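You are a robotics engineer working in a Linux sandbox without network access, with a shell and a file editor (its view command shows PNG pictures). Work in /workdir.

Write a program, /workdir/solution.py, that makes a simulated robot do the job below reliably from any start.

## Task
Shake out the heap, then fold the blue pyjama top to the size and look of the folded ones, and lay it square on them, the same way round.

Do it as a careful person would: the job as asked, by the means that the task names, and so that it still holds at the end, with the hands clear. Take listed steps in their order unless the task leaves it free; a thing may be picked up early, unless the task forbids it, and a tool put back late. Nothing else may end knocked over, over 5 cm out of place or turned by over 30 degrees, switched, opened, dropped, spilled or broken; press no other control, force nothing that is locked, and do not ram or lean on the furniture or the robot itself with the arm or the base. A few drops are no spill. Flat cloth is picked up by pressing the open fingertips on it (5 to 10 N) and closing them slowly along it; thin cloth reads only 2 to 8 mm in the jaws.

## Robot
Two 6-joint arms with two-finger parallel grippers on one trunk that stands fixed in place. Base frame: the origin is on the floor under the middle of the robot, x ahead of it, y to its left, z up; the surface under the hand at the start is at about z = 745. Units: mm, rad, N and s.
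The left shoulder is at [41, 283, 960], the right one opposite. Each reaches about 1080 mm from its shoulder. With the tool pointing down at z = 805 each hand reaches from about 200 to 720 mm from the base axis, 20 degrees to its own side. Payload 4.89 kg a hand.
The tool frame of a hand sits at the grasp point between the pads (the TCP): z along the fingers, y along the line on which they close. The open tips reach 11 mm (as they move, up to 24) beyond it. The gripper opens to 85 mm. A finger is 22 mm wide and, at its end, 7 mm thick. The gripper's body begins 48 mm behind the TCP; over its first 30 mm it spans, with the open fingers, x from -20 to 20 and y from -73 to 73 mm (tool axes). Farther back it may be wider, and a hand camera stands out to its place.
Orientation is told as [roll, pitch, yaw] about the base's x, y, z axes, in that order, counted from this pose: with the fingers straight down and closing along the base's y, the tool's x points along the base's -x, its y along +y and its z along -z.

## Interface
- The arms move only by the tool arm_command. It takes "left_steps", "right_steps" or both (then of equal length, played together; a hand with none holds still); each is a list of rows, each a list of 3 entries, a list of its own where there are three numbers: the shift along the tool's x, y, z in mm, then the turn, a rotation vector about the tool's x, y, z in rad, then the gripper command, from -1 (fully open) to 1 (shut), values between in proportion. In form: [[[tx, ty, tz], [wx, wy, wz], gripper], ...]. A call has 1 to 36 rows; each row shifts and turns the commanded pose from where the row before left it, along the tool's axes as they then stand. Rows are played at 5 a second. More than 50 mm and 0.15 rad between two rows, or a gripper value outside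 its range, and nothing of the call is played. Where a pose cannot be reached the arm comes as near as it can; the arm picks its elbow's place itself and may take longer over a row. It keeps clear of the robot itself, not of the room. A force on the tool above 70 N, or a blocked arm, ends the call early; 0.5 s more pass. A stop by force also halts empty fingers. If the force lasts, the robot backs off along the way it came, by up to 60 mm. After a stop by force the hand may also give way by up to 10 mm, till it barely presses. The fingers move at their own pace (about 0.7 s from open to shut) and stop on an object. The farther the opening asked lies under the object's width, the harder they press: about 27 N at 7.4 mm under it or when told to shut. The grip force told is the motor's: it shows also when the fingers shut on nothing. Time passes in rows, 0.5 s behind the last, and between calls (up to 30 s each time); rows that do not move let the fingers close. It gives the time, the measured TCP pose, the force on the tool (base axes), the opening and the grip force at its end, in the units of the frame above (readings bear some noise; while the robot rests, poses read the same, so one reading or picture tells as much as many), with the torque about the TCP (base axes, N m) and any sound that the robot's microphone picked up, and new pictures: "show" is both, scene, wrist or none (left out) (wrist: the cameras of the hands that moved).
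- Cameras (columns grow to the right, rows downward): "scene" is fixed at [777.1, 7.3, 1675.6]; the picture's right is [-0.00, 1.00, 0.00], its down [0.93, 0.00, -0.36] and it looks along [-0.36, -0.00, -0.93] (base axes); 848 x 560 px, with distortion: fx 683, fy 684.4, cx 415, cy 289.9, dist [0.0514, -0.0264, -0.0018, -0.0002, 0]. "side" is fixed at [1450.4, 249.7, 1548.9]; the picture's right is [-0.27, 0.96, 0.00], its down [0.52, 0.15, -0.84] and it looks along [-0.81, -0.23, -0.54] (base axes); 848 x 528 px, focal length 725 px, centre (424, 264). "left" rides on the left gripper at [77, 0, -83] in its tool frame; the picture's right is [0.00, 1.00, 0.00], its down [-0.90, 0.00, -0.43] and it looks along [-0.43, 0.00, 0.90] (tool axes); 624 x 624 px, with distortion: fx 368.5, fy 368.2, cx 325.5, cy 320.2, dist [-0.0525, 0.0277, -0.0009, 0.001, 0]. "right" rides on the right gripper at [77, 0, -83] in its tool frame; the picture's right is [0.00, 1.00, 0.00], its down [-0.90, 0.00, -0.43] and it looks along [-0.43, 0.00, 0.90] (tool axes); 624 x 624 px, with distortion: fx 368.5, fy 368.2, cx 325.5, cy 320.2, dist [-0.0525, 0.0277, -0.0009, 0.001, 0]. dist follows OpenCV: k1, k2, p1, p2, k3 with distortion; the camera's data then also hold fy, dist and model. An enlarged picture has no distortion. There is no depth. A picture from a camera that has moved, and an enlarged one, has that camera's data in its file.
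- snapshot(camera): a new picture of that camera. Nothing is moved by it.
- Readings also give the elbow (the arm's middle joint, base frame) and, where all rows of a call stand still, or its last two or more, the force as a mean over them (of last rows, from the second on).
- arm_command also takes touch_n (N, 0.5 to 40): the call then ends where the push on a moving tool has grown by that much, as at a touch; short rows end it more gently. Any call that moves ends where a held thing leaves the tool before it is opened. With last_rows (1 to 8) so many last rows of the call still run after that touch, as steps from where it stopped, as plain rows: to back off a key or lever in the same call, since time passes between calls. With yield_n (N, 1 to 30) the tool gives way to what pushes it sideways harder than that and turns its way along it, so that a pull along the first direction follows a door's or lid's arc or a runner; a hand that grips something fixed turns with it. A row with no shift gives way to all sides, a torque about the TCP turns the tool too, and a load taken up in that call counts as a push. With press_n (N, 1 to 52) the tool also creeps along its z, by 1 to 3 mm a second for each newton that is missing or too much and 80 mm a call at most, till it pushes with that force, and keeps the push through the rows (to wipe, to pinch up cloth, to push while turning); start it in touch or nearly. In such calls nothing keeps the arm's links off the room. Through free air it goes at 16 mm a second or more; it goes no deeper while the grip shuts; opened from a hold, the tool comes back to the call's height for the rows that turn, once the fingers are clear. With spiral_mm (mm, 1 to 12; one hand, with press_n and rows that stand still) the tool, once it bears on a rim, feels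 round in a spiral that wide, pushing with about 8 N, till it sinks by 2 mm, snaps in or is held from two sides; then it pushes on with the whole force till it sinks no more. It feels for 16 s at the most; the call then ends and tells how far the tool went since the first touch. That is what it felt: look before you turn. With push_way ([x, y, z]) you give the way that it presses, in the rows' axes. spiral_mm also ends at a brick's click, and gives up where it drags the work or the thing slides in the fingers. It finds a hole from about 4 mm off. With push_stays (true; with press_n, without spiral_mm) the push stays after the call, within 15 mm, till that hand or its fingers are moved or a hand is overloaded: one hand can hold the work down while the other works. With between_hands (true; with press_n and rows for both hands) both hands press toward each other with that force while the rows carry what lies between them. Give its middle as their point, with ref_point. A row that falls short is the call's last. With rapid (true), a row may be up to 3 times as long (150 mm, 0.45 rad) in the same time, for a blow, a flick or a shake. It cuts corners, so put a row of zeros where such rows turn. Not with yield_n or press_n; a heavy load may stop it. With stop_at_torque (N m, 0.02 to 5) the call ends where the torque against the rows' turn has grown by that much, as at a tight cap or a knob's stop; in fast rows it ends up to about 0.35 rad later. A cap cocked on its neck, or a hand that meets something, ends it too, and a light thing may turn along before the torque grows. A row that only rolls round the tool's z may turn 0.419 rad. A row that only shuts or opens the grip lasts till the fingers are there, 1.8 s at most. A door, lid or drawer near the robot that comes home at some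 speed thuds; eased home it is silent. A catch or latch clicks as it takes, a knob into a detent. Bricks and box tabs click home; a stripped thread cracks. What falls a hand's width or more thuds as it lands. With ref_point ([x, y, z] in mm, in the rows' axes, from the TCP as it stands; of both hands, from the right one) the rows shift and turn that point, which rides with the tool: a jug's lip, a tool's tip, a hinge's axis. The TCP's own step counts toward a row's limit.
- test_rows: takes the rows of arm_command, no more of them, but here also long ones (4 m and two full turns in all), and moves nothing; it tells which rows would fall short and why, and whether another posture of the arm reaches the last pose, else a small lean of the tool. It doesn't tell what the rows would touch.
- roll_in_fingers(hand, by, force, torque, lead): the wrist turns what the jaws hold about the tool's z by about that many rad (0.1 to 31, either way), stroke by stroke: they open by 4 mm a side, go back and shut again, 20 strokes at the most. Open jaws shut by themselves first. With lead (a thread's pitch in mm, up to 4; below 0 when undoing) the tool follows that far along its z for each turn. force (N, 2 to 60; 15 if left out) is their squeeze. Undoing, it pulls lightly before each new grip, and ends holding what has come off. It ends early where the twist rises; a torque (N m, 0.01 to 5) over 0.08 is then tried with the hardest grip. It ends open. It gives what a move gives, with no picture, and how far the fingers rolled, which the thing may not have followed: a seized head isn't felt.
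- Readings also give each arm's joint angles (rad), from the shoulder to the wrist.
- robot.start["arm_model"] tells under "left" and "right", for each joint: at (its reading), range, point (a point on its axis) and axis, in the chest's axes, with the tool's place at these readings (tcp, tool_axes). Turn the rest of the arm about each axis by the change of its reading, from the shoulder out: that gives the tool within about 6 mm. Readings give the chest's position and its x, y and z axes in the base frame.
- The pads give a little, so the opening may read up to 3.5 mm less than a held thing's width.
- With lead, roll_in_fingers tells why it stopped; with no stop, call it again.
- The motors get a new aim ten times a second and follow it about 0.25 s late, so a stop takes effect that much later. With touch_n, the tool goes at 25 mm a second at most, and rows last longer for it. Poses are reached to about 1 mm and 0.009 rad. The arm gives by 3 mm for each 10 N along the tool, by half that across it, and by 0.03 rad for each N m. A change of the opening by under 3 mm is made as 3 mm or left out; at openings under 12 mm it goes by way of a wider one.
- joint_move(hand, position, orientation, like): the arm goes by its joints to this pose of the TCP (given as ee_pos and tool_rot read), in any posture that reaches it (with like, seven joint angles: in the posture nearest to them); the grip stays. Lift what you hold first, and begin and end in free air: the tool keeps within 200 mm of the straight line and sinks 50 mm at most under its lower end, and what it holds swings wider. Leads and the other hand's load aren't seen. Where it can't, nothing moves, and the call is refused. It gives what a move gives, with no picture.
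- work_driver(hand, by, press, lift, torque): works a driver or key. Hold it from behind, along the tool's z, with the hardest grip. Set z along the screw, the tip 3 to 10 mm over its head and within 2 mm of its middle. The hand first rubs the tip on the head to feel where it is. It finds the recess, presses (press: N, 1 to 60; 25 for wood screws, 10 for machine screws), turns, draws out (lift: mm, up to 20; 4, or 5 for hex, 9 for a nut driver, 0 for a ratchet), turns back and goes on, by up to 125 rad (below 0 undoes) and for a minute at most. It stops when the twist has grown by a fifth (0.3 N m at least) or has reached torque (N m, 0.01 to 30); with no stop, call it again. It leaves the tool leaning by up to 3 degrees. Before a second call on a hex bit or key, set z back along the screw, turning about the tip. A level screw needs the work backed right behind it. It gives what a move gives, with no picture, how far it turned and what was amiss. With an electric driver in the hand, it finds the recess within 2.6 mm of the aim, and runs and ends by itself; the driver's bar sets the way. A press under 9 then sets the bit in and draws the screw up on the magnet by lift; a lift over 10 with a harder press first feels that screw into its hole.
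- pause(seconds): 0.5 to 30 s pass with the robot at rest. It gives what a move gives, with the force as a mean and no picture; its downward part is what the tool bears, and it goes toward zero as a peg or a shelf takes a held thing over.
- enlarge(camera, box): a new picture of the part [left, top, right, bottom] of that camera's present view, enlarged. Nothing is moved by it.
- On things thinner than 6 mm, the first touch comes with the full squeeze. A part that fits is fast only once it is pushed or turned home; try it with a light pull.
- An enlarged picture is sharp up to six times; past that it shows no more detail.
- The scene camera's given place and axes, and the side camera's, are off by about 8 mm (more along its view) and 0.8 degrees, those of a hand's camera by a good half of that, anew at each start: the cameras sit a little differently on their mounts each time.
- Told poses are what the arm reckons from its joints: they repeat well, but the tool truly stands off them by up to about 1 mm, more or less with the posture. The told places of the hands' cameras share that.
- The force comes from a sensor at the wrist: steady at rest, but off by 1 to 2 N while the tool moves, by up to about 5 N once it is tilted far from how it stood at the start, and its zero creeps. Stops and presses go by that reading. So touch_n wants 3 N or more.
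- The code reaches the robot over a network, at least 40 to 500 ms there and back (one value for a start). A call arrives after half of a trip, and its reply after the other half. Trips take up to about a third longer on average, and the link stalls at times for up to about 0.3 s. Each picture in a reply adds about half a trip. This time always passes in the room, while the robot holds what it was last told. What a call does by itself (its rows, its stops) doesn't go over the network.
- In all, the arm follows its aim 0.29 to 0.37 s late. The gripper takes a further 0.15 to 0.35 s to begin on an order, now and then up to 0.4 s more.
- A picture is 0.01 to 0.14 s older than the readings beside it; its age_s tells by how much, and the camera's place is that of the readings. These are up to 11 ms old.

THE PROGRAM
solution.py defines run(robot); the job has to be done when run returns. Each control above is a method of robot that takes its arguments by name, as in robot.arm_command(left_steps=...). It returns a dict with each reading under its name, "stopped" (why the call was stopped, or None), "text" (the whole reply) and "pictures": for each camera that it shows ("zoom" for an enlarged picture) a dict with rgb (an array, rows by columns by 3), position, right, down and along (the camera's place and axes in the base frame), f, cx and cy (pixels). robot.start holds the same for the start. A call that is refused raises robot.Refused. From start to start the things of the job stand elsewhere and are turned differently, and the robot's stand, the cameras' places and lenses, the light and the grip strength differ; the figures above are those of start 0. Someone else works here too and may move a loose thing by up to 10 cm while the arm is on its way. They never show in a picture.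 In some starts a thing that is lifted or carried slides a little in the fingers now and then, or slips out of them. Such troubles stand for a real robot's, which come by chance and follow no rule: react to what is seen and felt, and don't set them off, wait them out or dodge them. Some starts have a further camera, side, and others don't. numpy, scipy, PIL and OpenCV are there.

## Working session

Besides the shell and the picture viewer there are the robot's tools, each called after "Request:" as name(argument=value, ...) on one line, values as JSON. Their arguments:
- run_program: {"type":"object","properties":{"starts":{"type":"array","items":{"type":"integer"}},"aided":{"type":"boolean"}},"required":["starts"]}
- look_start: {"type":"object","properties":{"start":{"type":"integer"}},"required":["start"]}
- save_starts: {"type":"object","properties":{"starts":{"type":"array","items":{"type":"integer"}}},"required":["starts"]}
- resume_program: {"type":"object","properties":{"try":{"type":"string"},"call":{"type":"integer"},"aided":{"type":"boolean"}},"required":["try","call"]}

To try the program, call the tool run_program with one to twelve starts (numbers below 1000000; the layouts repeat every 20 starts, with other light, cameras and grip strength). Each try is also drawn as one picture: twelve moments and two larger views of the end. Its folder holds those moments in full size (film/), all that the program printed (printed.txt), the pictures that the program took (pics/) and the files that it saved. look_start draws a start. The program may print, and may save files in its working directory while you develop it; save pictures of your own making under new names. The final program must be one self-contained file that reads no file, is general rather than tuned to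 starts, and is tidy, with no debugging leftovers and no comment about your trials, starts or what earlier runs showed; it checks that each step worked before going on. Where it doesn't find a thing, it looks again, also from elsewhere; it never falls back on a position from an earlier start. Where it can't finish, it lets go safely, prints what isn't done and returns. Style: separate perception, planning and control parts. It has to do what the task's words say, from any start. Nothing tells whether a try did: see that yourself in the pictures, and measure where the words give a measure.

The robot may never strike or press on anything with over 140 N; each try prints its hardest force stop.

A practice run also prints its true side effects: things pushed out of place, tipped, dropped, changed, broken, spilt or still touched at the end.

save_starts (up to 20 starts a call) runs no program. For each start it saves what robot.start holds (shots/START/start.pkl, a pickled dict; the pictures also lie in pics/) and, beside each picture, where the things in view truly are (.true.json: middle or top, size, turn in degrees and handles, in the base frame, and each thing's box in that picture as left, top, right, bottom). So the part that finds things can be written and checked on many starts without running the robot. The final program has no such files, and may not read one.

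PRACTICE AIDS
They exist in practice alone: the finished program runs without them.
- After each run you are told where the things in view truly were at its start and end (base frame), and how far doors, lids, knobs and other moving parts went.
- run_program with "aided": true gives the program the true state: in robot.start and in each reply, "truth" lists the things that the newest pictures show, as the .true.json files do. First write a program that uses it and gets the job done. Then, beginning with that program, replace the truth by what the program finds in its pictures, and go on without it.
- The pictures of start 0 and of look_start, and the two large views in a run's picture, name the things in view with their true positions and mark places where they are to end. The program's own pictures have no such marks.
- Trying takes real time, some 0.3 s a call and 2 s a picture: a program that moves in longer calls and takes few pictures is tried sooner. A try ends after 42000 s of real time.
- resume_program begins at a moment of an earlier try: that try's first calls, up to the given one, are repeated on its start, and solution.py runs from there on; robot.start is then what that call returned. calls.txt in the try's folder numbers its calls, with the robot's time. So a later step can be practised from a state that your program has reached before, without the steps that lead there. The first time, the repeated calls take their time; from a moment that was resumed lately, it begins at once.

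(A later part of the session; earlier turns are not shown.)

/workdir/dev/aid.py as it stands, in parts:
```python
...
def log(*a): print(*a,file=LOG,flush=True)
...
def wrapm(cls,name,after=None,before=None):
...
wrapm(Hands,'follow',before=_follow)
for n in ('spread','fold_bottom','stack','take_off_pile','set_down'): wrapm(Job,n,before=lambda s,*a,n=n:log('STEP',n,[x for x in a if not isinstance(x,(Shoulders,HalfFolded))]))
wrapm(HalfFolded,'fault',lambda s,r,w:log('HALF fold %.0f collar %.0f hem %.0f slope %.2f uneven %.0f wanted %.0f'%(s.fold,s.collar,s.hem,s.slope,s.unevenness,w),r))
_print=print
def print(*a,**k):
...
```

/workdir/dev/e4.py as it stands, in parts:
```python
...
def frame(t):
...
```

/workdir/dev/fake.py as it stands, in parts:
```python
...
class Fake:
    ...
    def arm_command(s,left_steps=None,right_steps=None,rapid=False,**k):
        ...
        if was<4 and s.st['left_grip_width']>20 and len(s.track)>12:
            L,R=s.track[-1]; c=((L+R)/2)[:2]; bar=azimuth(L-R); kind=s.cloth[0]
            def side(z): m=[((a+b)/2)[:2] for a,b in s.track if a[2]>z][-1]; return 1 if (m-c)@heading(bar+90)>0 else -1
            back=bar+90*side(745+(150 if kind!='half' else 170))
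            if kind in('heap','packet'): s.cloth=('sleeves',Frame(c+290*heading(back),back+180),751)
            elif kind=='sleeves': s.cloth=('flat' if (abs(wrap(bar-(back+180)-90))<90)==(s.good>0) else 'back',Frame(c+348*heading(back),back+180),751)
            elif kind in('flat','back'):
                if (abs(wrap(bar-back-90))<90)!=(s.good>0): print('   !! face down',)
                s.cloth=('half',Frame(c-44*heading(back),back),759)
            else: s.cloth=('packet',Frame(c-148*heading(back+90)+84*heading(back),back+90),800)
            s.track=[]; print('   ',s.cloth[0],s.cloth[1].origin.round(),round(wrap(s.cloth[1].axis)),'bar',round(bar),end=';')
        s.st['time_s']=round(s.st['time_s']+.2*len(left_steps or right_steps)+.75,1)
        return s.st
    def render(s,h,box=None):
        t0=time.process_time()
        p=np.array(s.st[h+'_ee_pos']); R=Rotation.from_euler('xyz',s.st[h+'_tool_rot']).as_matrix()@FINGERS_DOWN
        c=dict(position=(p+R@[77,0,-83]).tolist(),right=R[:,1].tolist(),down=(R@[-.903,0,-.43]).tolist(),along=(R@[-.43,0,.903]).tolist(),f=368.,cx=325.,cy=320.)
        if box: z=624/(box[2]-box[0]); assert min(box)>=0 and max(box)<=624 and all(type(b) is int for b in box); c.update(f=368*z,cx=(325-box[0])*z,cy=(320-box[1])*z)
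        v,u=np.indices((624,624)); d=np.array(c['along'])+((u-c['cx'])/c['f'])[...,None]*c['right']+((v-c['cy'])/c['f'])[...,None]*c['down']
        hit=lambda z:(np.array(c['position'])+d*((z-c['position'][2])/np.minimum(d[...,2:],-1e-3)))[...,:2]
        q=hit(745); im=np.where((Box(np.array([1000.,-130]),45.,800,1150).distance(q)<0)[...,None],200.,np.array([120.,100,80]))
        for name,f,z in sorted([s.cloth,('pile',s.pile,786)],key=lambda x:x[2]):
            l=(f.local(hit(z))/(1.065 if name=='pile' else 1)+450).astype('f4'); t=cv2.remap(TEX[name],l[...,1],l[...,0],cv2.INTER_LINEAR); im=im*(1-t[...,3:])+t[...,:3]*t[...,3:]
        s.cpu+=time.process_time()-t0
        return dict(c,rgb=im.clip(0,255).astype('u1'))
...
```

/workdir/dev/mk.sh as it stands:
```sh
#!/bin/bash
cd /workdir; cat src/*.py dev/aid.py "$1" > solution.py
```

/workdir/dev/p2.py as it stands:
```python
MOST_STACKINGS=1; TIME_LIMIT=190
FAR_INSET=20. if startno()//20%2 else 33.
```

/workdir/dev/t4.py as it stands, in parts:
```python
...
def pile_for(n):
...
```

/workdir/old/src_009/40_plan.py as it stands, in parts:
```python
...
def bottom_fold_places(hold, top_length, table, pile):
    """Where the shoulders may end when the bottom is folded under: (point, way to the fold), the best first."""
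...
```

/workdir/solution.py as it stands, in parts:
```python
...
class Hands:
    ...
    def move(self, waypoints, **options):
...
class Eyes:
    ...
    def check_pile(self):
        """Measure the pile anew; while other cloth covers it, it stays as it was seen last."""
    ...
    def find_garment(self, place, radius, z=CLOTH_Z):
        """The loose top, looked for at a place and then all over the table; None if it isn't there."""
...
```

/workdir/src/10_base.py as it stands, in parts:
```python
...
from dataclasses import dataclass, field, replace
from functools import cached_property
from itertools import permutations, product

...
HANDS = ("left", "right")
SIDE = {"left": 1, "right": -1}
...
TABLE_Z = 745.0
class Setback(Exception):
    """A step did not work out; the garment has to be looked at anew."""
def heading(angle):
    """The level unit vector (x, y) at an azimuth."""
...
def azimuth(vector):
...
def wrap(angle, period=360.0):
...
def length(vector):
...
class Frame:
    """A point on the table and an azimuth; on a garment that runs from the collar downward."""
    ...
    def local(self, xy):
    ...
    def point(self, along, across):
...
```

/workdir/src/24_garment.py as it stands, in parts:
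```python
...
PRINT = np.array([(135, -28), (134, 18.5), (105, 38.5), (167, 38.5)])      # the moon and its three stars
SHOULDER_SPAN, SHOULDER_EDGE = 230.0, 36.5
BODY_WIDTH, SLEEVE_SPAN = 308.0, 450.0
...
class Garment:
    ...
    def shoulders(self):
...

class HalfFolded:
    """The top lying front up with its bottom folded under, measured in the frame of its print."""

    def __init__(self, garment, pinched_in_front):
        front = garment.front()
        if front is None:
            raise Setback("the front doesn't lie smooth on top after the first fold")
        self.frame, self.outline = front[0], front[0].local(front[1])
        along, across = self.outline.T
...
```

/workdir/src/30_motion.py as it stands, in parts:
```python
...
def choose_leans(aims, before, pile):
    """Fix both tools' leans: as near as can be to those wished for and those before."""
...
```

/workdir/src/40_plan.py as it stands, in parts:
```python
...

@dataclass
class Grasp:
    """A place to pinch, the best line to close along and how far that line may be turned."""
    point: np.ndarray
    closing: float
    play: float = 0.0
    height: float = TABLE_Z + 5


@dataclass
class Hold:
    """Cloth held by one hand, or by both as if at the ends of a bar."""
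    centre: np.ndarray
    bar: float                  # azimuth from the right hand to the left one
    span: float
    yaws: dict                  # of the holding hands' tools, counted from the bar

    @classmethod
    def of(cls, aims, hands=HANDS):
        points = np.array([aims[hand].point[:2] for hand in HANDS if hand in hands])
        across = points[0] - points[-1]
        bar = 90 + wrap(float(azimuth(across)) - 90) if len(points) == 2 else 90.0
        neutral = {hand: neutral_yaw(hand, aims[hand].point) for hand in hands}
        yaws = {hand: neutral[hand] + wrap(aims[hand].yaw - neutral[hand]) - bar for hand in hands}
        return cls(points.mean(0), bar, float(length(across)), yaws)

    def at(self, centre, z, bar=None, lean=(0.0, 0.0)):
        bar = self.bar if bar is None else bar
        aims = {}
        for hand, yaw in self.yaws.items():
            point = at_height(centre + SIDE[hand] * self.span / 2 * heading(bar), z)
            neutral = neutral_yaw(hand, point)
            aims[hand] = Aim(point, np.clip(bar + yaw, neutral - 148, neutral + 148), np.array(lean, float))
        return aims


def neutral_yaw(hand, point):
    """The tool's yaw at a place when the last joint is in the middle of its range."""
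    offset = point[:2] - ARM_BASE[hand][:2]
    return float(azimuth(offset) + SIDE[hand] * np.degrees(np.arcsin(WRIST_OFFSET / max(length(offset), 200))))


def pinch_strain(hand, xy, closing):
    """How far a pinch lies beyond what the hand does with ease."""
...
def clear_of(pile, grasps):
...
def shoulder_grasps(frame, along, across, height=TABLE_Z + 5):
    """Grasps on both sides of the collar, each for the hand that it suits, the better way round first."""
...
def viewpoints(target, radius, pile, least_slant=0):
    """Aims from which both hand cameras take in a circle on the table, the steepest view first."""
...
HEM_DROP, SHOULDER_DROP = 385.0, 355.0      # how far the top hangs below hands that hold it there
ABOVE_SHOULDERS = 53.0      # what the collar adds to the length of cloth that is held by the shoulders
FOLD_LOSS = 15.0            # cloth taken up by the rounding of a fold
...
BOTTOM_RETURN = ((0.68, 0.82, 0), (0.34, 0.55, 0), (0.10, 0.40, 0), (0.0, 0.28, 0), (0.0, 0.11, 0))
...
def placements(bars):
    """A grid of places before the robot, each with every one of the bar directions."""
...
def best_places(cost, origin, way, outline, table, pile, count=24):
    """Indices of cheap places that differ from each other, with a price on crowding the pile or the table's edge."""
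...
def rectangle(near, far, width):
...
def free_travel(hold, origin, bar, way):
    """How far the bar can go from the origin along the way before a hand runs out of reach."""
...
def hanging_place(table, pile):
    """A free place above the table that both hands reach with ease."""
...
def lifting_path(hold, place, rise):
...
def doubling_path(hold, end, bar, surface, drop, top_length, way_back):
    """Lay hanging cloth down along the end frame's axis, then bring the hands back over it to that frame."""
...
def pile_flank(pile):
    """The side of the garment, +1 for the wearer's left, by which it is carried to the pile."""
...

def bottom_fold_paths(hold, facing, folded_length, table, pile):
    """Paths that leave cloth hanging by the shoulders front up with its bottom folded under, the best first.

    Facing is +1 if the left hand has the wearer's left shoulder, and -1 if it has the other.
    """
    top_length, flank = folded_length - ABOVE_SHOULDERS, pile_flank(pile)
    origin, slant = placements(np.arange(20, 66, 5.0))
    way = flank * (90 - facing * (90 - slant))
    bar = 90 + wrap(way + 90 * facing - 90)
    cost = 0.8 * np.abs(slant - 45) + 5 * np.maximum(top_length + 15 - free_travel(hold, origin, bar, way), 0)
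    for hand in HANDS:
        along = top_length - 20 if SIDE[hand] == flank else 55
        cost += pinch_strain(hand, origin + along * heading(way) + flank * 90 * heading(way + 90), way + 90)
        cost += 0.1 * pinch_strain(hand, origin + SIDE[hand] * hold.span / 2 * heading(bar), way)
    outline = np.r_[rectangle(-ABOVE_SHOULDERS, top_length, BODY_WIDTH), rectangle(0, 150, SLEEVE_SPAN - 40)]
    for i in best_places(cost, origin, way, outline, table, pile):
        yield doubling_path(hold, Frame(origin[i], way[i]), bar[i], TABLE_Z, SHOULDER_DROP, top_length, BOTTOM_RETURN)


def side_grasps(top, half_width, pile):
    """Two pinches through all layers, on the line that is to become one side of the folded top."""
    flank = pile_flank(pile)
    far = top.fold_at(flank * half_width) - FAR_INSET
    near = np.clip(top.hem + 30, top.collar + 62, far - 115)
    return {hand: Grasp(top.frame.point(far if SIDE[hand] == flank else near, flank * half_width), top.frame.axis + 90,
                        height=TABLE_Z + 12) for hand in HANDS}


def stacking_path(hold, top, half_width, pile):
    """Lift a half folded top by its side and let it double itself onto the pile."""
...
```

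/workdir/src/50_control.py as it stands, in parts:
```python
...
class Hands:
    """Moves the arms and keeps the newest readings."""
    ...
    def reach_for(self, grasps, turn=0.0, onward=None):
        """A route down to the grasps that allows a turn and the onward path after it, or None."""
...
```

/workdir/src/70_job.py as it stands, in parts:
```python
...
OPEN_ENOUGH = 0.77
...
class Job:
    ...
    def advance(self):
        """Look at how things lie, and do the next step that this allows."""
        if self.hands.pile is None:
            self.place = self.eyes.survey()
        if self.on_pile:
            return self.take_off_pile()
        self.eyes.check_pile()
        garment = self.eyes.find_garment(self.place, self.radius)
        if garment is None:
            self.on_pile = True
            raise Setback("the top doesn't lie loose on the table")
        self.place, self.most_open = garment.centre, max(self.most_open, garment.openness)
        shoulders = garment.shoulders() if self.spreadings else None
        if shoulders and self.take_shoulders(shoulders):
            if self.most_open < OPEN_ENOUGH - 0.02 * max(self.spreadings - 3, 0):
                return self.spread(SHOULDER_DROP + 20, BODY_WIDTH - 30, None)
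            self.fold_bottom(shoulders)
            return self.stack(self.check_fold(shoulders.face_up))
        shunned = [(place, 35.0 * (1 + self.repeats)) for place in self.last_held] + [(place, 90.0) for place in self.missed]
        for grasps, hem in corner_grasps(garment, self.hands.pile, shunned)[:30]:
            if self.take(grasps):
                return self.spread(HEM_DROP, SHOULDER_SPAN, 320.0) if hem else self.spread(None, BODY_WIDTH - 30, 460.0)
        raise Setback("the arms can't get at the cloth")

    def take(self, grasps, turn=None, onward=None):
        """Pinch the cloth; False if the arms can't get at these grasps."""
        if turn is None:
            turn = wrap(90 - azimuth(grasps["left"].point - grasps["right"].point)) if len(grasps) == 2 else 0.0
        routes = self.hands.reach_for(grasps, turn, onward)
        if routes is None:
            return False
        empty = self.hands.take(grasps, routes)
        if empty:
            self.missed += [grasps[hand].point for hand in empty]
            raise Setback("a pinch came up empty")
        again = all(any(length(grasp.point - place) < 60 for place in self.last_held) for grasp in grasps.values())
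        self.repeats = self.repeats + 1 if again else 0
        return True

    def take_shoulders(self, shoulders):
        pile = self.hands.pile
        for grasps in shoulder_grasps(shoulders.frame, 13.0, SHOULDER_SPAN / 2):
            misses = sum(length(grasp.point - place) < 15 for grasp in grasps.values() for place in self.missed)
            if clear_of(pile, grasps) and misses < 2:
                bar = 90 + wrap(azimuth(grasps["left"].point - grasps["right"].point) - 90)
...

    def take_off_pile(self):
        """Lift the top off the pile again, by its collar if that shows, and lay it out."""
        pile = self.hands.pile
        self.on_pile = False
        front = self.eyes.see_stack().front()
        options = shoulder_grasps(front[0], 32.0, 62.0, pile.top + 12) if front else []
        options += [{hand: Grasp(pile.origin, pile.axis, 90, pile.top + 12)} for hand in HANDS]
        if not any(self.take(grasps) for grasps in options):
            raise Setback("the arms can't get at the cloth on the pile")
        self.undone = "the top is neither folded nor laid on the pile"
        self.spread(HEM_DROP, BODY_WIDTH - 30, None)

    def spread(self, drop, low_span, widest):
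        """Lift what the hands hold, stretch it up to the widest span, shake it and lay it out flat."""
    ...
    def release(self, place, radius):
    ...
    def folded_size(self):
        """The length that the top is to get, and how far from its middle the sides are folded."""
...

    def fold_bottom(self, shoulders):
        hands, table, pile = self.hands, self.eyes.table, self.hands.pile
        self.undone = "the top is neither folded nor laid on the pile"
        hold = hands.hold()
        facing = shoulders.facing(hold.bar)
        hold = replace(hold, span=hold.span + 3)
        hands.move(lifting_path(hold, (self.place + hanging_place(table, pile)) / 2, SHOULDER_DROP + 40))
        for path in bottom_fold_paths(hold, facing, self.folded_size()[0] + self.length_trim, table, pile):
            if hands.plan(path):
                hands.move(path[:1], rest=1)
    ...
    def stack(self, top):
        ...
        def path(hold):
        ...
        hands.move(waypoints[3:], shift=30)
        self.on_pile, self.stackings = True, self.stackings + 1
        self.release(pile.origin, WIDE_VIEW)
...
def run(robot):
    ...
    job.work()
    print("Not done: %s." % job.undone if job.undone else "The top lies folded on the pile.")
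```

```bash
cd /workdir; cat > /tmp/q.py <<'E'
import sys,time; sys.path.insert(0,'dev')
from t4 import *
from types import SimpleNamespace as NS
def feas(k,fr,up=True):
    P=pile_for('start%d/'%k); P=replace(P,length=214,width=179,top=780.)
    H=Hands(NS(start=pickle.load(open('shots/0/start.pkl','rb')))); H.pile=P
    st=choose_leans(next(viewpoints(fr.point(110,0),210,P))[0],None,P); H.aims=lambda:st
    fold=230 if up else 212
    top=NS(frame=fr,fold=fold,collar=8 if up else -18,hem=2*fold-(384 if up else 414),fold_at=lambda a:fold)
    g=side_grasps(top,86,P); turn=wrap(P.axis-fr.axis)
    t=time.time(); a=H.reach_for(g,turn); b=a and H.reach_for(g,turn,lambda h:stacking_path(h,top,86,P))
    return ('#' if b else 'o' if a else '.') if clear_of(P,g) else 'p'
for k,axes in ((3,(20,35,50,65)),(17,(115,130,145,160))):
    for x in range(600,1001,50):
        print(x,'   '.join(''.join(feas(k,Frame(np.array([x,y],float),ax),ax<90) for y in range(300,-401,-50)) for ax in axes),flush=True)
    print()
E
time python3 /tmp/q.py
```

```text
600 .#####pppppp##.   ######ppppppp##   ######ppppppp##   ######ppppppppp
650 .######ppp###..   .######pppp###.   #######ppppp##.   ######pppppppp#
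700 ..######p##....   .#######pp###..   .######pppp##..   #######ppppp###
750 ...######......   ..#########....   .#######p###...   .######pppp####
800 ....##.........   ...#######.....   ..#########....   ..######p####..
850 ...............   ....###........   ...######......   ...#######.....
900 ...............   ...............   .....##........   ....#####......
950 ...............   ...............   ...............   ...............
1000 ...............   ...............   ...............   ...............

600 ####ppppppp####   ###pppppp######   ###ppppp#######   ##pppppp######o
650 ###ppppppppp###   ###pppppppp####   ##ppppppp######   ##pppppp#######
700 ###ppppppppp###   ##ppppppppp####   ##pppppppp#####   #pppppppp######
750 ###pppppppp####   .##pppppppp####   ###ppppppp#####   ###pppppp######
800 .####pppppp####   ..###ppppp#####   .###ppppp######   ###ppppp#######
850 ..######pp#####   ...##ppppp#####   ..##ppppp######   .##ppppp#######
900 ....###########   ....####p######   ...###pp#######   ..##ppp#######.
950 .......########   .....##########   ....###########   ...##########..
1000 .........######   .......########   .....#########.   .....########..

real	1m49.606s
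user	1m34.511s
sys	0m15.227s
```

```bash
cd /workdir; cat > /tmp/sub.py <<'E'
def sub(path,*pairs):
    s=open(path).read()
    for a,b in pairs:
        assert s.count(a)==1,(path,a,s.count(a)); s=s.replace(a,b)
    open(path,'w').write(s)
def between(path,a,b,new):
    s=open(path).read(); i=s.index(a); j=s.index(b,i) if b else len(s); open(path,'w').write(s[:i]+new+s[j:])
E
cp /tmp/sub.py dev/sub.py; python3 - <<'E'
import sys; sys.path.insert(0,'dev'); from sub import *
between('src/24_garment.py','class HalfFolded:',None,'''@dataclass
class HalfFold:
    """The top lying front up with its bottom folded under: how far down a frame its edges lie."""
    frame: Frame
    collar: float
    hem: float
    fold: float
    slope: float = 0.0

    def fold_at(self, across):
        return self.fold + self.slope * across


def measure_half_fold(garment, pinched_in_front):
    front = garment.front()
    if front is None:
        raise Setback("the front doesn't lie smooth on top after the first fold")
    along, across = front[0].local(front[1]).T
    edge = (np.abs(across) < 105) & (along > PRINT[0, 0] + 15)
    if edge.sum() < 50:
        raise Setback("the fold doesn't show")
    slope, fold = np.polyfit(across[edge], along[edge], 1)
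    # The side that was pinched is drawn toward the shoulders, and a bent collar straightens when the top is lifted.
    lowest_collar, front_length = (8.0, 384.0) if pinched_in_front else (-18.0, 414.0)
    top = HalfFold(front[0], min(along[np.abs(across) < 65].min(), lowest_collar), 2 * fold - front_length, fold, slope)
    if abs(slope) > 0.12 or np.abs(along - top.fold_at(across))[edge].max() > 12:
        raise Setback("the fold isn't straight")
    low = across[along > fold - 45]
    if min(low.max(), -low.min()) < BODY_WIDTH / 2 - 35:
        raise Setback("the top is gathered at the fold")
    if top.collar < -38 or along.min() < top.collar - 5:
        raise Setback("cloth sticks out above the collar")
    return top
''')
between('src/40_plan.py','def bottom_fold_paths','def side_grasps','''def bottom_fold_places(facing, folded_length, table, pile):
    """Where to lay the top front up with its bottom folded under, the best place first.

    Facing is +1 if the left hand has the wearer's left shoulder, and -1 if it has the other.
    Each frame's origin lies midway between the hands as they let go.
    """
    top_length, flank = folded_length - ABOVE_SHOULDERS, pile_flank(pile)
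    hold = Hold(np.zeros(2), 90.0, SHOULDER_SPAN, dict.fromkeys(HANDS))
    origin, slant = placements(np.arange(20, 66, 5.0))
    way = flank * (90 - facing * (90 - slant))
    bar = way + 90 * facing
    cost = 0.8 * np.abs(slant - 45) + 5 * np.maximum(top_length + 15 - free_travel(hold, origin, bar, way), 0)
    for hand in HANDS:
        along = top_length - 20 if SIDE[hand] == flank else 40
        cost += pinch_strain(hand, origin + along * heading(way) + flank * 90 * heading(way + 90), way + 90)
        cost += 0.1 * pinch_strain(hand, origin + SIDE[hand] * hold.span / 2 * heading(bar), way)
    outline = np.r_[rectangle(-ABOVE_SHOULDERS, top_length, BODY_WIDTH), rectangle(0, 150, SLEEVE_SPAN - 40)]
    hem = 2 * top_length - SHOULDER_DROP + FOLD_LOSS
    for i in best_places(cost, origin, way, outline, table, pile):
        yield HalfFold(Frame(origin[i], way[i]), -ABOVE_SHOULDERS, hem, top_length)


def bottom_fold_path(hold, top, facing, lifting_place):
    """Lift the top by its shoulders and let it double itself onto the table."""
    hold = replace(hold, span=hold.span + 3)
    bar = 90 + wrap(top.frame.axis + 90 * facing - 90)
    return (lifting_path(hold, lifting_place, SHOULDER_DROP + 40)
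            + doubling_path(hold, top.frame, bar, TABLE_Z, SHOULDER_DROP, top.fold, BOTTOM_RETURN))


''')
sub('src/40_plan.py',('''    flank = pile_flank(pile)
    along = top.frame.local''','''    hold, flank = replace(hold, span=hold.span + 2), pile_flank(pile)
    along = top.frame.local'''))
between('src/70_job.py','        shoulders = garment.shoulders() if','        shunned =','''        shoulders = garment.shoulders() if self.spreadings else None
        for grasps in self.shoulder_options(shoulders):
            if self.most_open < OPEN_ENOUGH - 0.02 * max(self.spreadings - 3, 0):
                if self.take(grasps):
                    return self.spread(SHOULDER_DROP + 20, BODY_WIDTH - 30, None)
            elif self.fold_bottom(grasps, shoulders):
                return self.stack(self.check_fold(shoulders.face_up))
''')
between('src/70_job.py','    def take(self','    def take_off_pile','''    def take(self, grasps, turn=None, onward=None):
        """Pinch the cloth; False if the arms can't get at these grasps or can't go on from there."""
        routes = self.hands.reach_for(grasps, 90 - bar_of(grasps) if turn is None else turn, onward)
        if routes is None:
            return False
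        empty = self.hands.take(grasps, routes)
        if empty:
            self.missed += [grasps[hand].point for hand in empty]
            raise Setback("a pinch came up empty")
        again = all(any(length(grasp.point - place) < 60 for place in self.last_held) for grasp in grasps.values())
        self.repeats = self.repeats + 1 if again else 0
        return True

    def shoulder_options(self, shoulders):
        for grasps in shoulder_grasps(shoulders.frame, 13.0, SHOULDER_SPAN / 2) if shoulders else []:
            misses = sum(length(grasp.point - place) < 15 for grasp in grasps.values() for place in self.missed)
            if clear_of(self.hands.pile, grasps) and misses < 2:
                yield grasps

''')
between('src/70_job.py','    def fold_bottom(self','        self.on_pile, self.stackings','''    def can_stack(self, top):
        """Whether the arms could go on from a half folded top, even if it came to lie a little off."""
        pile, half_width = self.hands.pile, self.folded_size()[1]
        for error in (-15.0, 15.0):
            off = replace(top, frame=Frame(top.frame.point(error, 0.0), top.frame.axis))
            grasps = side_grasps(off, half_width, pile)
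            if not (clear_of(pile, grasps) and self.hands.reach_for(
                    grasps, wrap(pile.axis - top.frame.axis), lambda hold: stacking_path(hold, off, half_width, pile))):
                return False
        return True

    def fold_bottom(self, grasps, shoulders):
        """Lift the top by its shoulders and lay it down with its bottom folded under; False if the arms can't."""
        hands, table, pile = self.hands, self.eyes.table, self.hands.pile
        facing = shoulders.facing(bar_of(grasps))
        lifting_place = (self.place + hanging_place(table, pile)) / 2
        places = bottom_fold_places(facing, self.folded_size()[0] + self.length_trim, table, pile)
        for top in islice(filter(self.can_stack, places), 4):
            path = partial(bottom_fold_path, top=top, facing=facing, lifting_place=lifting_place)
            if self.take(grasps, wrap(top.frame.axis + 90 * facing - 90) + 90 - bar_of(grasps), path):
                self.undone = "the top is neither folded nor laid on the pile"
                waypoints = path(hands.hold())
                hands.move(waypoints[:3], rest=2)
                hands.move(waypoints[3:], shift=32)
                self.release(top.frame.point(0.4 * top.fold, 0.0), 210.0)
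                return True
        return False

    def check_fold(self, pinched_in_front):
        """The half folded top, if it is fit to go on with."""
        self.eyes.check_pile()
        garment = self.eyes.find_garment(self.place, self.radius, TABLE_Z + 16)
        if garment is None:
            raise Setback("the top isn't where it was folded")
        self.place, top = garment.centre, measure_half_fold(garment, pinched_in_front)
        excess = top.fold - top.collar - self.folded_size()[0]
        if abs(excess) > 16:
            self.length_trim = np.clip(self.length_trim - 0.6 * excess, -15, 15)
            raise Setback("the folded length is off by %d mm" % excess)
        return top

    def stack(self, top):
        """Fold the sides under while laying the top on the pile."""
        hands, pile, half_width = self.hands, self.hands.pile, self.folded_size()[1]
        grasps = side_grasps(top, half_width, pile)
        path = partial(stacking_path, top=top, half_width=half_width, pile=pile)
        if not (clear_of(pile, grasps) and self.take(grasps, wrap(pile.axis - top.frame.axis), path)):
            raise Setback("the arms can't get at the folded top's side")
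        waypoints = path(hands.hold())
        hands.move(waypoints[:3], shift=38, rest=2)
        hands.move(waypoints[3:], shift=30)
''')
sub('src/10_base.py',('from functools import cached_property','from functools import cached_property, partial'),('import permutations','import islice, permutations'))
sub('src/40_plan.py',('def neutral_yaw','''def bar_of(grasps):
    """The azimuth from the right hand's grasp to the left hand's."""
    return 90 + wrap(azimuth(grasps["left"].point - grasps["right"].point) - 90) if len(grasps) == 2 else 90.0


def neutral_yaw'''))
sub('dev/aid.py',("not isinstance(x,(Shoulders,HalfFolded))","not isinstance(x,(Shoulders,HalfFold,dict))"))
between('dev/aid.py',"wrapm(HalfFolded","_print=","""_mhf=measure_half_fold
def measure_half_fold(*a):
    s=_mhf(*a); log('HALF fold %.0f collar %.0f hem %.0f slope %.2f'%(s.fold,s.collar,s.hem,s.slope),a[1]); return s
""")
sub('dev/fake.py',("s.cloth=('half',Frame(c-44*heading(back),back),759)","s.cloth=('half',Frame(c-55*heading(back),back),759)"),
("/(1.065 if name=='pile' else 1)","/(1.065 if name=='pile' else [.965,1] if name=='half' and s.good<0 else .96 if name=='packet' else 1)"))
E
sed -i 's/^MOST_STACKINGS=1; TIME_LIMIT=190/MOST_STACKINGS=1; TIME_LIMIT=190/' dev/p2.py; bash dev/mk.sh dev/p2.py; cat > /tmp/lax.py <<'E'
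_m2=measure_half_fold
def measure_half_fold(g,f): return replace(_m2(g,True),**({} if f else dict(hem=10.)))
E
cat solution.py /tmp/lax.py > /tmp/sol.py; (python3 dev/fake.py /tmp/sol.py $(seq 0 19) > /tmp/fa.txt 2>&1 &) ; time timeout 560 python3 dev/fake.py /tmp/sol.py $(seq 20 39) > /tmp/fb.txt 2>&1; sleep 15; cat /tmp/fa.txt /tmp/fb.txt | tr -d '\n' | sed -E 's/ +/ /g; s/(cpu [0-9.]+)/\1\n/g; s/sleeves \[[^;]*;//g; s/The top lies folded on the pile./OK/g; s/packet[^;]*;//g' | cut -c1-300
```

```text
  flat [ 716. -211.] 15 bar 105; half [ 681. -299.] 45 bar 135; OK== end 0 121.5 49 cpu 6.0
  flat [726. 314.] -45 bar 45; !! reach right [877. -27. 895.] half [698. 45.] 40 bar 130; Looking again, as it doesn't lie square on the pileNot done: the folded top lies on the pile, but it doesn't lie square on the pile.== end 1 127.8 49 cpu 6.4
  flat [ 716. -210.] 15 bar 105; half [ 748. -285.] 55 bar 145; Looking again, as it doesn't lie square on the pileNot done: the folded top lies on the pile, but it doesn't lie square on the pile.== end 2 121.1 49 cpu 6.9
  flat [739. 341.] -45 bar 45; half [768. 1.] 20 bar 110; Looking again, as it doesn't lie square on the pileNot done: the folded top lies on the pile, but it doesn't lie square on the pile.== end 3 125.7 49 cpu 6.4
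  flat [696. 210.] -15 bar 75; half [681. 41.] 45 bar 135; Looking again, as it doesn't lie square on the pileNot done: the folded top lies on the pile, but it doesn't lie square on the pile.== end 4 124.3 49 cpu 6.7
  flat [725. 303.] -35 bar 55; half [701. 61.] 45 bar 135; Looking again, as it doesn't lie square on the pileNot done: the folded top lies on the pile, but it doesn't lie square on the pile.== end 5 129.1 49 cpu 6.7
  flat [ 726. -314.] 45 bar 135; !! reach left [877. 27. 895.] half [752. -28.] 30 bar 120; Looking again, as it doesn't lie square on the pileNot done: the folded top lies on the pile, but it doesn't lie square on the pile.== end 6 124.0 49 cpu 8.2
  flat [ 726. -314.] 45 bar 135; !! reach left [877. 28. 895.] half [ 793. -248.] 60 bar 150; Looking again, as it doesn't lie square on the pileNot done: the folded top lies on the pile, but it doesn't lie square on the pile.== end 7 123.5 49 cpu 6.6
  flat [722. 304.] -35 bar 55; half [750. -3.] 25 bar 115; Looking again, as it doesn't lie square on the pileNot done: the folded top lies on the pile, but it doesn't lie square on the pile.== end 8 132.4 49 cpu 6.9
  flat [716. 210.] -15 bar 75; half [ 721. -259.] 45 bar 135; Looking again, as it doesn't lie square on the pileNot done: the folded top lies on the pile, but it doesn't lie square on the pile.== end 9 124.5 49 cpu 6.5
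  !! reach right [ 942. -188. 895.] flat [716. 210.] -15 bar 75; half [721. -59.] 45 bar 135; Looking again, as it doesn't lie square on the pileNot done: the folded top lies on the pile, but it doesn't lie square on the pile.== end 10 126.8 49 cpu 6.6
  flat [ 723. -290.] 25 bar 115; half [750. -3.] 25 bar 115; Looking again, as it doesn't lie square on the pileNot done: the folded top lies on the pile, but it doesn't lie square on the pile.== end 11 123.7 49 cpu 6.5
  flat [739. 341.] -45 bar 45; half [748. 41.] 20 bar 110; Looking again, as it doesn't lie square on the pileNot done: the folded top lies on the pile, but it doesn't lie square on the pile.== end 12 127.1 49 cpu 6.5
  flat [716. 190.] -15 bar 75; half [681. 41.] 45 bar 135; Looking again, as it doesn't lie square on the pileNot done: the folded top lies on the pile, but it doesn't lie square on the pile.== end 13 124.8 49 cpu 6.3
  flat [ 716. -190.] 15 bar 105; half [ 721. -259.] 45 bar 135; Looking again, as it doesn't lie square on the pileNot done: the folded top lies on the pile, but it doesn't lie square on the pile.== end 14 121.3 49 cpu 6.1
  flat [726. 314.] -45 bar 45; !! reach right [877. -27. 895.] half [698. 65.] 40 bar 130; Looking again, as it doesn't lie square on the pileNot done: the folded top lies on the pile, but it doesn't lie square on the pile.== end 15 128.6 49 cpu 6.2
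  flat [726. 334.] -45 bar 45; !! reach right [881. -10. 895.] half [698. 65.] 40 bar 130; Looking again, as it doesn't lie square on the pileNot done: the folded top lies on the pile, but it doesn't lie square on the pile.== end 16 129.1 49 cpu 6.2
  flat [ 726. -314.] 45 bar 135; half [752. -27.] 30 bar 120; Looking again, as it doesn't lie square on the pileNot done: the folded top lies on the pile, but it doesn't lie square on the pile.== end 17 125.2 49 cpu 6.3
  flat [726. 334.] -45 bar 45; half [748. 41.] 20 bar 110; Looking again, as it doesn't lie square on the pileNot done: the folded top lies on the pile, but it doesn't lie square on the pile.== end 18 127.3 49 cpu 6.2
  flat [696. 210.] -15 bar 75; half [681. 41.] 45 bar 135; OK== end 19 128.0 49 cpu 6.1
  back [ 716. -211.] 15 bar 105; half [932. 1.] 160 bar 70; !! reach left [920. 129. 890.] Looking again, as it doesn't lie square on the pileNot done: the folded top lies on the pile, but it doesn't lie square on the pile.== end 20 124.5 49 cpu 5.9
  back [726. 314.] -45 bar 45; !! reach right [877. -27. 895.] half [839. 181.] 135 bar 45; Looking again, as it doesn't lie square on the pileNot done: the folded top lies on the pile, but it doesn't lie square on the pile.== end 21 125.8 49 cpu 5.9
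  back [ 716. -210.] 15 bar 105; half [952. 21.] 160 bar 70; Looking again, as it doesn't lie square on the pileNot done: the folded top lies on the pile, but it doesn't lie square on the pile.== end 22 124.1 49 cpu 6.0
  back [739. 341.] -45 bar 45; half [ 952. -119.] 160 bar 70; Looking again, as it doesn't lie square on the pileNot done: the folded top lies on the pile, but it doesn't lie square on the pile.== end 23 125.4 49 cpu 6.1
  back [696. 210.] -15 bar 75; half [839. 141.] 135 bar 45; Looking again, as it doesn't lie square on the pileNot done: the folded top lies on the pile, but it doesn't lie square on the pile.== end 24 123.0 49 cpu 6.2
  back [725. 303.] -35 bar 55; half [839. 181.] 135 bar 45; Looking again, as it doesn't lie square on the pileNot done: the folded top lies on the pile, but it doesn't lie square on the pile.== end 25 126.8 49 cpu 6.5
  back [ 726. -314.] 45 bar 135; !! reach left [877. 27. 895.] half [952. -79.] 160 bar 70; Looking again, as it doesn't lie square on the pileNot done: the folded top lies on the pile, but it doesn't lie square on the pile.== end 26 128.8 49 cpu 6.7
  back [ 726. -314.] 45 bar 135; !! reach left [877. 28. 895.] half [952. 1.] 160 bar 70; Looking again, as it doesn't lie square on the pileNot done: the folded top lies on the pile, but it doesn't lie square on the pile.== end 27 127.2 49 cpu 7.7
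  back [722. 304.] -35 bar 55; half [972. -19.] 160 bar 70; Looking again, as it doesn't lie square on the pileNot done: the folded top lies on the pile, but it doesn't lie square on the pile.== end 28 132.7 49 cpu 6.8
  back [716. 210.] -15 bar 75; half [912. -19.] 160 bar 70; Looking again, as it doesn't lie square on the pileNot done: the folded top lies on the pile, but it doesn't lie square on the pile.== end 29 124.0 49 cpu 6.2
  !! reach right [ 942. -188. 895.] back [716. 210.] -15 bar 75; half [799. 121.] 135 bar 45; Looking again, as it doesn't lie square on the pileNot done: the folded top lies on the pile, but it doesn't lie square on the pile.== end 30 124.3 49 cpu 6.1
  back [ 723. -290.] 25 bar 115; half [932. -59.] 160 bar 70; Looking again, as it doesn't lie square on the pileNot done: the folded top lies on the pile, but it doesn't lie square on the pile.== end 31 126.2 49 cpu 6.2
  back [739. 341.] -45 bar 45; half [972. -79.] 160 bar 70; Looking again, as it doesn't lie square on the pileNot done: the folded top lies on the pile, but it doesn't lie square on the pile.== end 32 126.5 49 cpu 6.2
  back [716. 190.] -15 bar 75; half [879. 121.] 135 bar 45; Looking again, as it doesn't lie square on the pileNot done: the folded top lies on the pile, but it doesn't lie square on the pile.== end 33 123.3 49 cpu 6.2
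  back [ 716. -190.] 15 bar 105; half [932. 21.] 160 bar 70; Looking again, as it doesn't lie square on the pileNot done: the folded top lies on the pile, but it doesn't lie square on the pile.== end 34 123.5 49 cpu 6.0
  back [726. 314.] -45 bar 45; !! reach right [877. -27. 895.] half [839. 181.] 135 bar 45; Looking again, as it doesn't lie square on the pileNot done: the folded top lies on the pile, but it doesn't lie square on the pile.== end 35 126.0 49 cpu 5.9
  back [726. 334.] -45 bar 45; !! reach right [881. -10. 895.] half [843. 130.] 115 bar 25; Looking again, as it doesn't lie square on the pileNot done: the folded top lies on the pile, but it doesn't lie square on the pile.== end 36 126.8 49 cpu 5.9
  back [ 726. -314.] 45 bar 135; half [ 932. -119.] 160 bar 70; Looking again, as it doesn't lie square on the pileNot done: the folded top lies on the pile, but it doesn't lie square on the pile.== end 37 130.9 49 cpu 6.1
  back [726. 334.] -45 bar 45; half [839. 181.] 135 bar 45; Looking again, as it doesn't lie square on the pileNot done: the folded top lies on the pile, but it doesn't lie square on the pile.== end 38 124.3 49 cpu 5.8
  back [696. 210.] -15 bar 75; half [839. 121.] 135 bar 45; Looking again, as it doesn't lie square on the pileNot done: the folded top lies on the pile, but it doesn't lie square on the pile.== end 39 125.7 49 cpu 5.8
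real	3m48.693s
user	3m41.027s
sys	0m4.931s
```

Request:
run_program(starts=[120,141,122,144,132,153,134,155,136,157,138,159], aided=true)

```text
start 120: the program ran to its end; ended at 152 s after 97 calls; force stops 0; side effects: none; picture: runs/012_start120/film.png
truly, at the start (base frame, mm): blue pyjama top middle [728.0, -218.0, 777.0], its own corners (two of the hem, then the upper outer ends) [[799.0, -268.0, 747.0], [731.0, -226.0, 746.0], [764.0, -114.0, 746.0], [716.0, -311.0, 746.0]], the middle of its top edge [684.0, -135.0, 747.0], 20% lying open; folded pyjama top middle [519.0, 32.0, 776.0], turned 129.0 degrees; folded pyjama top middle [511.0, 32.0, 755.0], turned 126.0 degrees
truly, at the end (base frame, mm): blue pyjama top middle [529.0, 42.0, 801.0], its own corners (two of the hem, then the upper outer ends) [[469.0, -15.0, 789.0], [446.0, 38.0, 796.0], [522.0, 41.0, 806.0], [501.0, 38.0, 792.0]], the middle of its top edge [440.0, -24.0, 788.0], 28% lying open; folded pyjama top middle [519.0, 32.0, 776.0], turned 129.0 degrees; folded pyjama top middle [511.0, 32.0, 755.0], turned 126.0 degrees
The top lies folded on the pile.

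start 141: the program ran to its end; ended at 195 s after 97 calls; force stops 0; side effects: none; picture: runs/012_start141/film.png
truly, at the start (base frame, mm): blue pyjama top middle [743.0, -206.0, 777.0], its own corners (two of the hem, then the upper outer ends) [[672.0, -156.0, 747.0], [740.0, -198.0, 746.0], [707.0, -310.0, 746.0], [755.0, -114.0, 746.0]], the middle of its top edge [786.0, -289.0, 747.0], 21% lying open; folded pyjama top middle [581.0, -45.0, 776.0], turned 123.0 degrees; folded pyjama top middle [573.0, -43.0, 755.0], turned 120.0 degrees
truly, at the end (base frame, mm): blue pyjama top middle [617.0, -27.0, 802.0], its own corners (two of the hem, then the upper outer ends) [[596.0, 28.0, 788.0], [619.0, -78.0, 804.0], [585.0, -64.0, 806.0], [588.0, -38.0, 796.0]], the middle of its top edge [554.0, -62.0, 820.0], 25% lying open; folded pyjama top middle [581.0, -45.0, 776.0], turned 123.0 degrees; folded pyjama top middle [573.0, -43.0, 755.0], turned 120.0 degrees
Looking again, as it sticks out over the pile
Not done: the folded top lies on the pile, but it sticks out over the pile.

start 122: the program ran to its end; ended at 165 s after 97 calls; force stops 0; side effects: none; picture: runs/012_start122/film.png
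truly, at the start (base frame, mm): blue pyjama top middle [743.0, -206.0, 777.0], its own corners (two of the hem, then the upper outer ends) [[672.0, -156.0, 747.0], [740.0, -198.0, 746.0], [707.0, -310.0, 746.0], [755.0, -114.0, 746.0]], the middle of its top edge [786.0, -289.0, 747.0], 21% lying open; folded pyjama top middle [544.0, 21.0, 776.0], turned 143.0 degrees; folded pyjama top middle [536.0, 20.0, 755.0], turned 140.0 degrees
truly, at the end (base frame, mm): blue pyjama top middle [546.0, 27.0, 800.0], its own corners (two of the hem, then the upper outer ends) [[501.0, -44.0, 788.0], [443.0, -17.0, 788.0], [543.0, 11.0, 799.0], [521.0, 36.0, 793.0]], the middle of its top edge [471.0, -68.0, 798.0], 28% lying open; folded pyjama top middle [544.0, 21.0, 776.0], turned 143.0 degrees; folded pyjama top middle [536.0, 20.0, 755.0], turned 140.0 degrees
The top lies folded on the pile.

start 144: the program ran to its end; ended at 168 s after 97 calls; force stops 0; side effects: none; picture: runs/012_start144/film.png
truly, at the start (base frame, mm): blue pyjama top middle [707.0, -242.0, 777.0], its own corners (two of the hem, then the upper outer ends) [[636.0, -192.0, 747.0], [704.0, -233.0, 746.0], [672.0, -345.0, 746.0], [719.0, -149.0, 746.0]], the middle of its top edge [751.0, -325.0, 747.0], 21% lying open; folded pyjama top middle [544.0, -78.0, 776.0], turned 132.0 degrees; folded pyjama top middle [535.0, -78.0, 755.0], turned 129.0 degrees
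truly, at the end (base frame, mm): blue pyjama top middle [553.0, -72.0, 800.0], its own corners (two of the hem, then the upper outer ends) [[493.0, -154.0, 788.0], [495.0, -106.0, 788.0], [551.0, -70.0, 803.0], [527.0, -72.0, 789.0]], the middle of its top edge [460.0, -152.0, 809.0], 30% lying open; folded pyjama top middle [544.0, -78.0, 776.0], turned 132.0 degrees; folded pyjama top middle [535.0, -78.0, 755.0], turned 129.0 degrees
The top lies folded on the pile.

start 132: the program ran to its end; ended at 232 s after 114 calls; force stops 0; side effects: none; picture: runs/012_start132/film.png
truly, at the start (base frame, mm): blue pyjama top middle [778.0, -242.0, 777.0], its own corners (two of the hem, then the upper outer ends) [[707.0, -192.0, 747.0], [775.0, -233.0, 746.0], [742.0, -345.0, 746.0], [790.0, -149.0, 746.0]], the middle of its top edge [822.0, -325.0, 747.0], 21% lying open; folded pyjama top middle [589.0, -11.0, 776.0], turned 141.0 degrees; folded pyjama top middle [581.0, -13.0, 755.0], turned 138.0 degrees
truly, at the end (base frame, mm): blue pyjama top middle [881.0, -177.0, 751.0], its own corners (two of the hem, then the upper outer ends) [[659.0, -239.0, 747.0], [811.0, -410.0, 747.0], [1003.0, -229.0, 767.0], [818.0, -55.0, 765.0]], the middle of its top edge [1002.0, -91.0, 761.0], 82% lying open; folded pyjama top middle [589.0, -11.0, 776.0], turned 141.0 degrees; folded pyjama top middle [581.0, -13.0, 755.0], turned 138.0 degrees
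Not done: the heap isn't shaken out, and the top is neither folded nor laid on the pile.

start 153: the program ran to its end; ended at 212 s after 125 calls; force stops 0; side effects: none; picture: runs/012_start153/film.png
truly, at the start (base frame, mm): blue pyjama top middle [707.0, -312.0, 777.0], its own corners (two of the hem, then the upper outer ends) [[636.0, -263.0, 747.0], [704.0, -304.0, 746.0], [672.0, -416.0, 746.0], [719.0, -220.0, 746.0]], the middle of its top edge [751.0, -395.0, 747.0], 21% lying open; folded pyjama top middle [536.0, -105.0, 776.0], turned 140.0 degrees; folded pyjama top middle [528.0, -106.0, 755.0], turned 138.0 degrees
truly, at the end (base frame, mm): blue pyjama top middle [897.0, 86.0, 755.0], its own corners (two of the hem, then the upper outer ends) [[1022.0, 128.0, 783.0], [841.0, -88.0, 750.0], [681.0, 78.0, 749.0], [1066.0, 124.0, 764.0]], the middle of its top edge [866.0, 233.0, 748.0], 58% lying open; folded pyjama top middle [536.0, -105.0, 776.0], turned 140.0 degrees; folded pyjama top middle [528.0, -106.0, 755.0], turned 138.0 degrees
Looking again, as the folded length is off by 20 mm
Not done: the top is neither folded nor laid on the pile.

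start 134: the program ran to its end; ended at 196 s after 97 calls; force stops 0; side effects: none; picture: runs/012_start134/film.png
truly, at the start (base frame, mm): blue pyjama top middle [743.0, -206.0, 777.0], its own corners (two of the hem, then the upper outer ends) [[672.0, -156.0, 747.0], [740.0, -198.0, 746.0], [707.0, -310.0, 746.0], [755.0, -114.0, 746.0]], the middle of its top edge [786.0, -289.0, 747.0], 21% lying open; folded pyjama top middle [526.0, 32.0, 776.0], turned 142.0 degrees; folded pyjama top middle [518.0, 31.0, 755.0], turned 139.0 degrees
truly, at the end (base frame, mm): blue pyjama top middle [515.0, 35.0, 800.0], its own corners (two of the hem, then the upper outer ends) [[461.0, -47.0, 788.0], [424.0, -20.0, 788.0], [514.0, 36.0, 803.0], [486.0, 32.0, 788.0]], the middle of its top edge [436.0, -48.0, 799.0], 29% lying open; folded pyjama top middle [526.0, 32.0, 776.0], turned 142.0 degrees; folded pyjama top middle [518.0, 31.0, 755.0], turned 139.0 degrees
Looking again, as it doesn't lie square on the pile
Not done: the folded top lies on the pile, but it doesn't lie square on the pile.

start 155: the program ran to its end; ended at 166 s after 95 calls; force stops 0; side effects: none; picture: runs/012_start155/film.png
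truly, at the start (base frame, mm): blue pyjama top middle [728.0, -218.0, 777.0], its own corners (two of the hem, then the upper outer ends) [[799.0, -268.0, 747.0], [731.0, -227.0, 746.0], [764.0, -114.0, 746.0], [716.0, -311.0, 746.0]], the middle of its top edge [684.0, -135.0, 747.0], 20% lying open
truly, at the end (base frame, mm): blue pyjama top middle [582.0, -10.0, 802.0], its own corners (two of the hem, then the upper outer ends) [[525.0, -63.0, 788.0], [491.0, -47.0, 793.0], [575.0, -24.0, 801.0], [567.0, -3.0, 788.0]], the middle of its top edge [509.0, -82.0, 795.0], 28% lying open; folded pyjama top middle [572.0, -19.0, 776.0], turned 135.0 degrees; folded pyjama top middle [564.0, -19.0, 755.0], turned 132.0 degrees
The top lies folded on the pile.

start 136: the program ran to its end; ended at 160 s after 96 calls; force stops 0; side effects: none; picture: runs/012_start136/film.png
truly, at the start (base frame, mm): blue pyjama top middle [778.0, -241.0, 777.0], its own corners (two of the hem, then the upper outer ends) [[707.0, -192.0, 747.0], [775.0, -233.0, 746.0], [742.0, -345.0, 746.0], [790.0, -149.0, 746.0]], the middle of its top edge [822.0, -325.0, 747.0], 21% lying open; folded pyjama top middle [607.0, -49.0, 776.0], turned 125.0 degrees; folded pyjama top middle [599.0, -48.0, 755.0], turned 122.0 degrees
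truly, at the end (base frame, mm): blue pyjama top middle [637.0, -34.0, 802.0], its own corners (two of the hem, then the upper outer ends) [[589.0, -72.0, 796.0], [542.0, -51.0, 788.0], [628.0, -43.0, 798.0], [592.0, -48.0, 790.0]], the middle of its top edge [604.0, -45.0, 830.0], 25% lying open; folded pyjama top middle [607.0, -49.0, 776.0], turned 125.0 degrees; folded pyjama top middle [599.0, -48.0, 755.0], turned 122.0 degrees
Looking again, as it sticks out over the pile
Not done: the folded top lies on the pile, but it sticks out over the pile.

start 157: the program ran to its end; ended at 253 s after 139 calls; force stops 0; side effects: none; picture: runs/012_start157/film.png
truly, at the start (base frame, mm): blue pyjama top middle [743.0, -200.0, 777.0], its own corners (two of the hem, then the upper outer ends) [[781.0, -177.0, 746.0], [760.0, -225.0, 747.0], [672.0, -289.0, 746.0], [732.0, -135.0, 746.0]], the middle of its top edge [717.0, -223.0, 789.0], 19% lying open; folded pyjama top middle [558.0, 26.0, 776.0], turned 113.0 degrees; folded pyjama top middle [551.0, 29.0, 755.0], turned 110.0 degrees
truly, at the end (base frame, mm): blue pyjama top middle [581.0, 35.0, 801.0], its own corners (two of the hem, then the upper outer ends) [[520.0, 22.0, 797.0], [465.0, 46.0, 788.0], [554.0, 7.0, 798.0], [552.0, 29.0, 787.0]], the middle of its top edge [473.0, -24.0, 788.0], 28% lying open; folded pyjama top middle [558.0, 26.0, 776.0], turned 113.0 degrees; folded pyjama top middle [551.0, 29.0, 755.0], turned 110.0 degrees
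Looking again, as it sticks out over the pile
Not done: the folded top lies on the pile, but it sticks out over the pile.

start 138: the program ran to its end; ended at 206 s after 93 calls; force stops 0; side effects: none; picture: runs/012_start138/film.png
truly, at the start (base frame, mm): blue pyjama top middle [814.0, -271.0, 777.0], its own corners (two of the hem, then the upper outer ends) [[851.0, -247.0, 746.0], [830.0, -296.0, 747.0], [743.0, -359.0, 746.0], [802.0, -206.0, 746.0]], the middle of its top edge [788.0, -294.0, 789.0], 19% lying open; folded pyjama top middle [597.0, -28.0, 776.0], turned 142.0 degrees; folded pyjama top middle [589.0, -30.0, 755.0], turned 139.0 degrees
truly, at the end (base frame, mm): blue pyjama top middle [1043.0, -170.0, 763.0], its own corners (two of the hem, then the upper outer ends) [[945.0, -245.0, 754.0], [1121.0, -403.0, 753.0], [1052.0, -251.0, 748.0], [942.0, -21.0, 753.0]], the middle of its top edge [987.0, -113.0, 769.0], 31% lying open; folded pyjama top middle [597.0, -28.0, 776.0], turned 142.0 degrees; folded pyjama top middle [589.0, -30.0, 755.0], turned 139.0 degrees
Not done: the heap isn't shaken out, and the top is neither folded nor laid on the pile.

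start 159: the program ran to its end; ended at 198 s after 114 calls; force stops 0; side effects: none; picture: runs/012_start159/film.png
truly, at the start (base frame, mm): blue pyjama top middle [657.0, -295.0, 777.0], its own corners (two of the hem, then the upper outer ends) [[619.0, -318.0, 746.0], [640.0, -270.0, 747.0], [728.0, -206.0, 746.0], [668.0, -360.0, 746.0]], the middle of its top edge [683.0, -272.0, 789.0], 20% lying open; folded pyjama top middle [504.0, -80.0, 776.0], turned 156.0 degrees; folded pyjama top middle [497.0, -83.0, 755.0], turned 153.0 degrees
truly, at the end (base frame, mm): blue pyjama top middle [938.0, -275.0, 754.0], its own corners (two of the hem, then the upper outer ends) [[756.0, -225.0, 747.0], [923.0, -463.0, 751.0], [1054.0, -397.0, 749.0], [902.0, -65.0, 749.0]], the middle of its top edge [864.0, -295.0, 751.0], 54% lying open; folded pyjama top middle [504.0, -80.0, 776.0], turned 156.0 degrees; folded pyjama top middle [497.0, -83.0, 755.0], turned 153.0 degrees
Not done: the heap isn't shaken out, and the top is neither folded nor laid on the pile.
```

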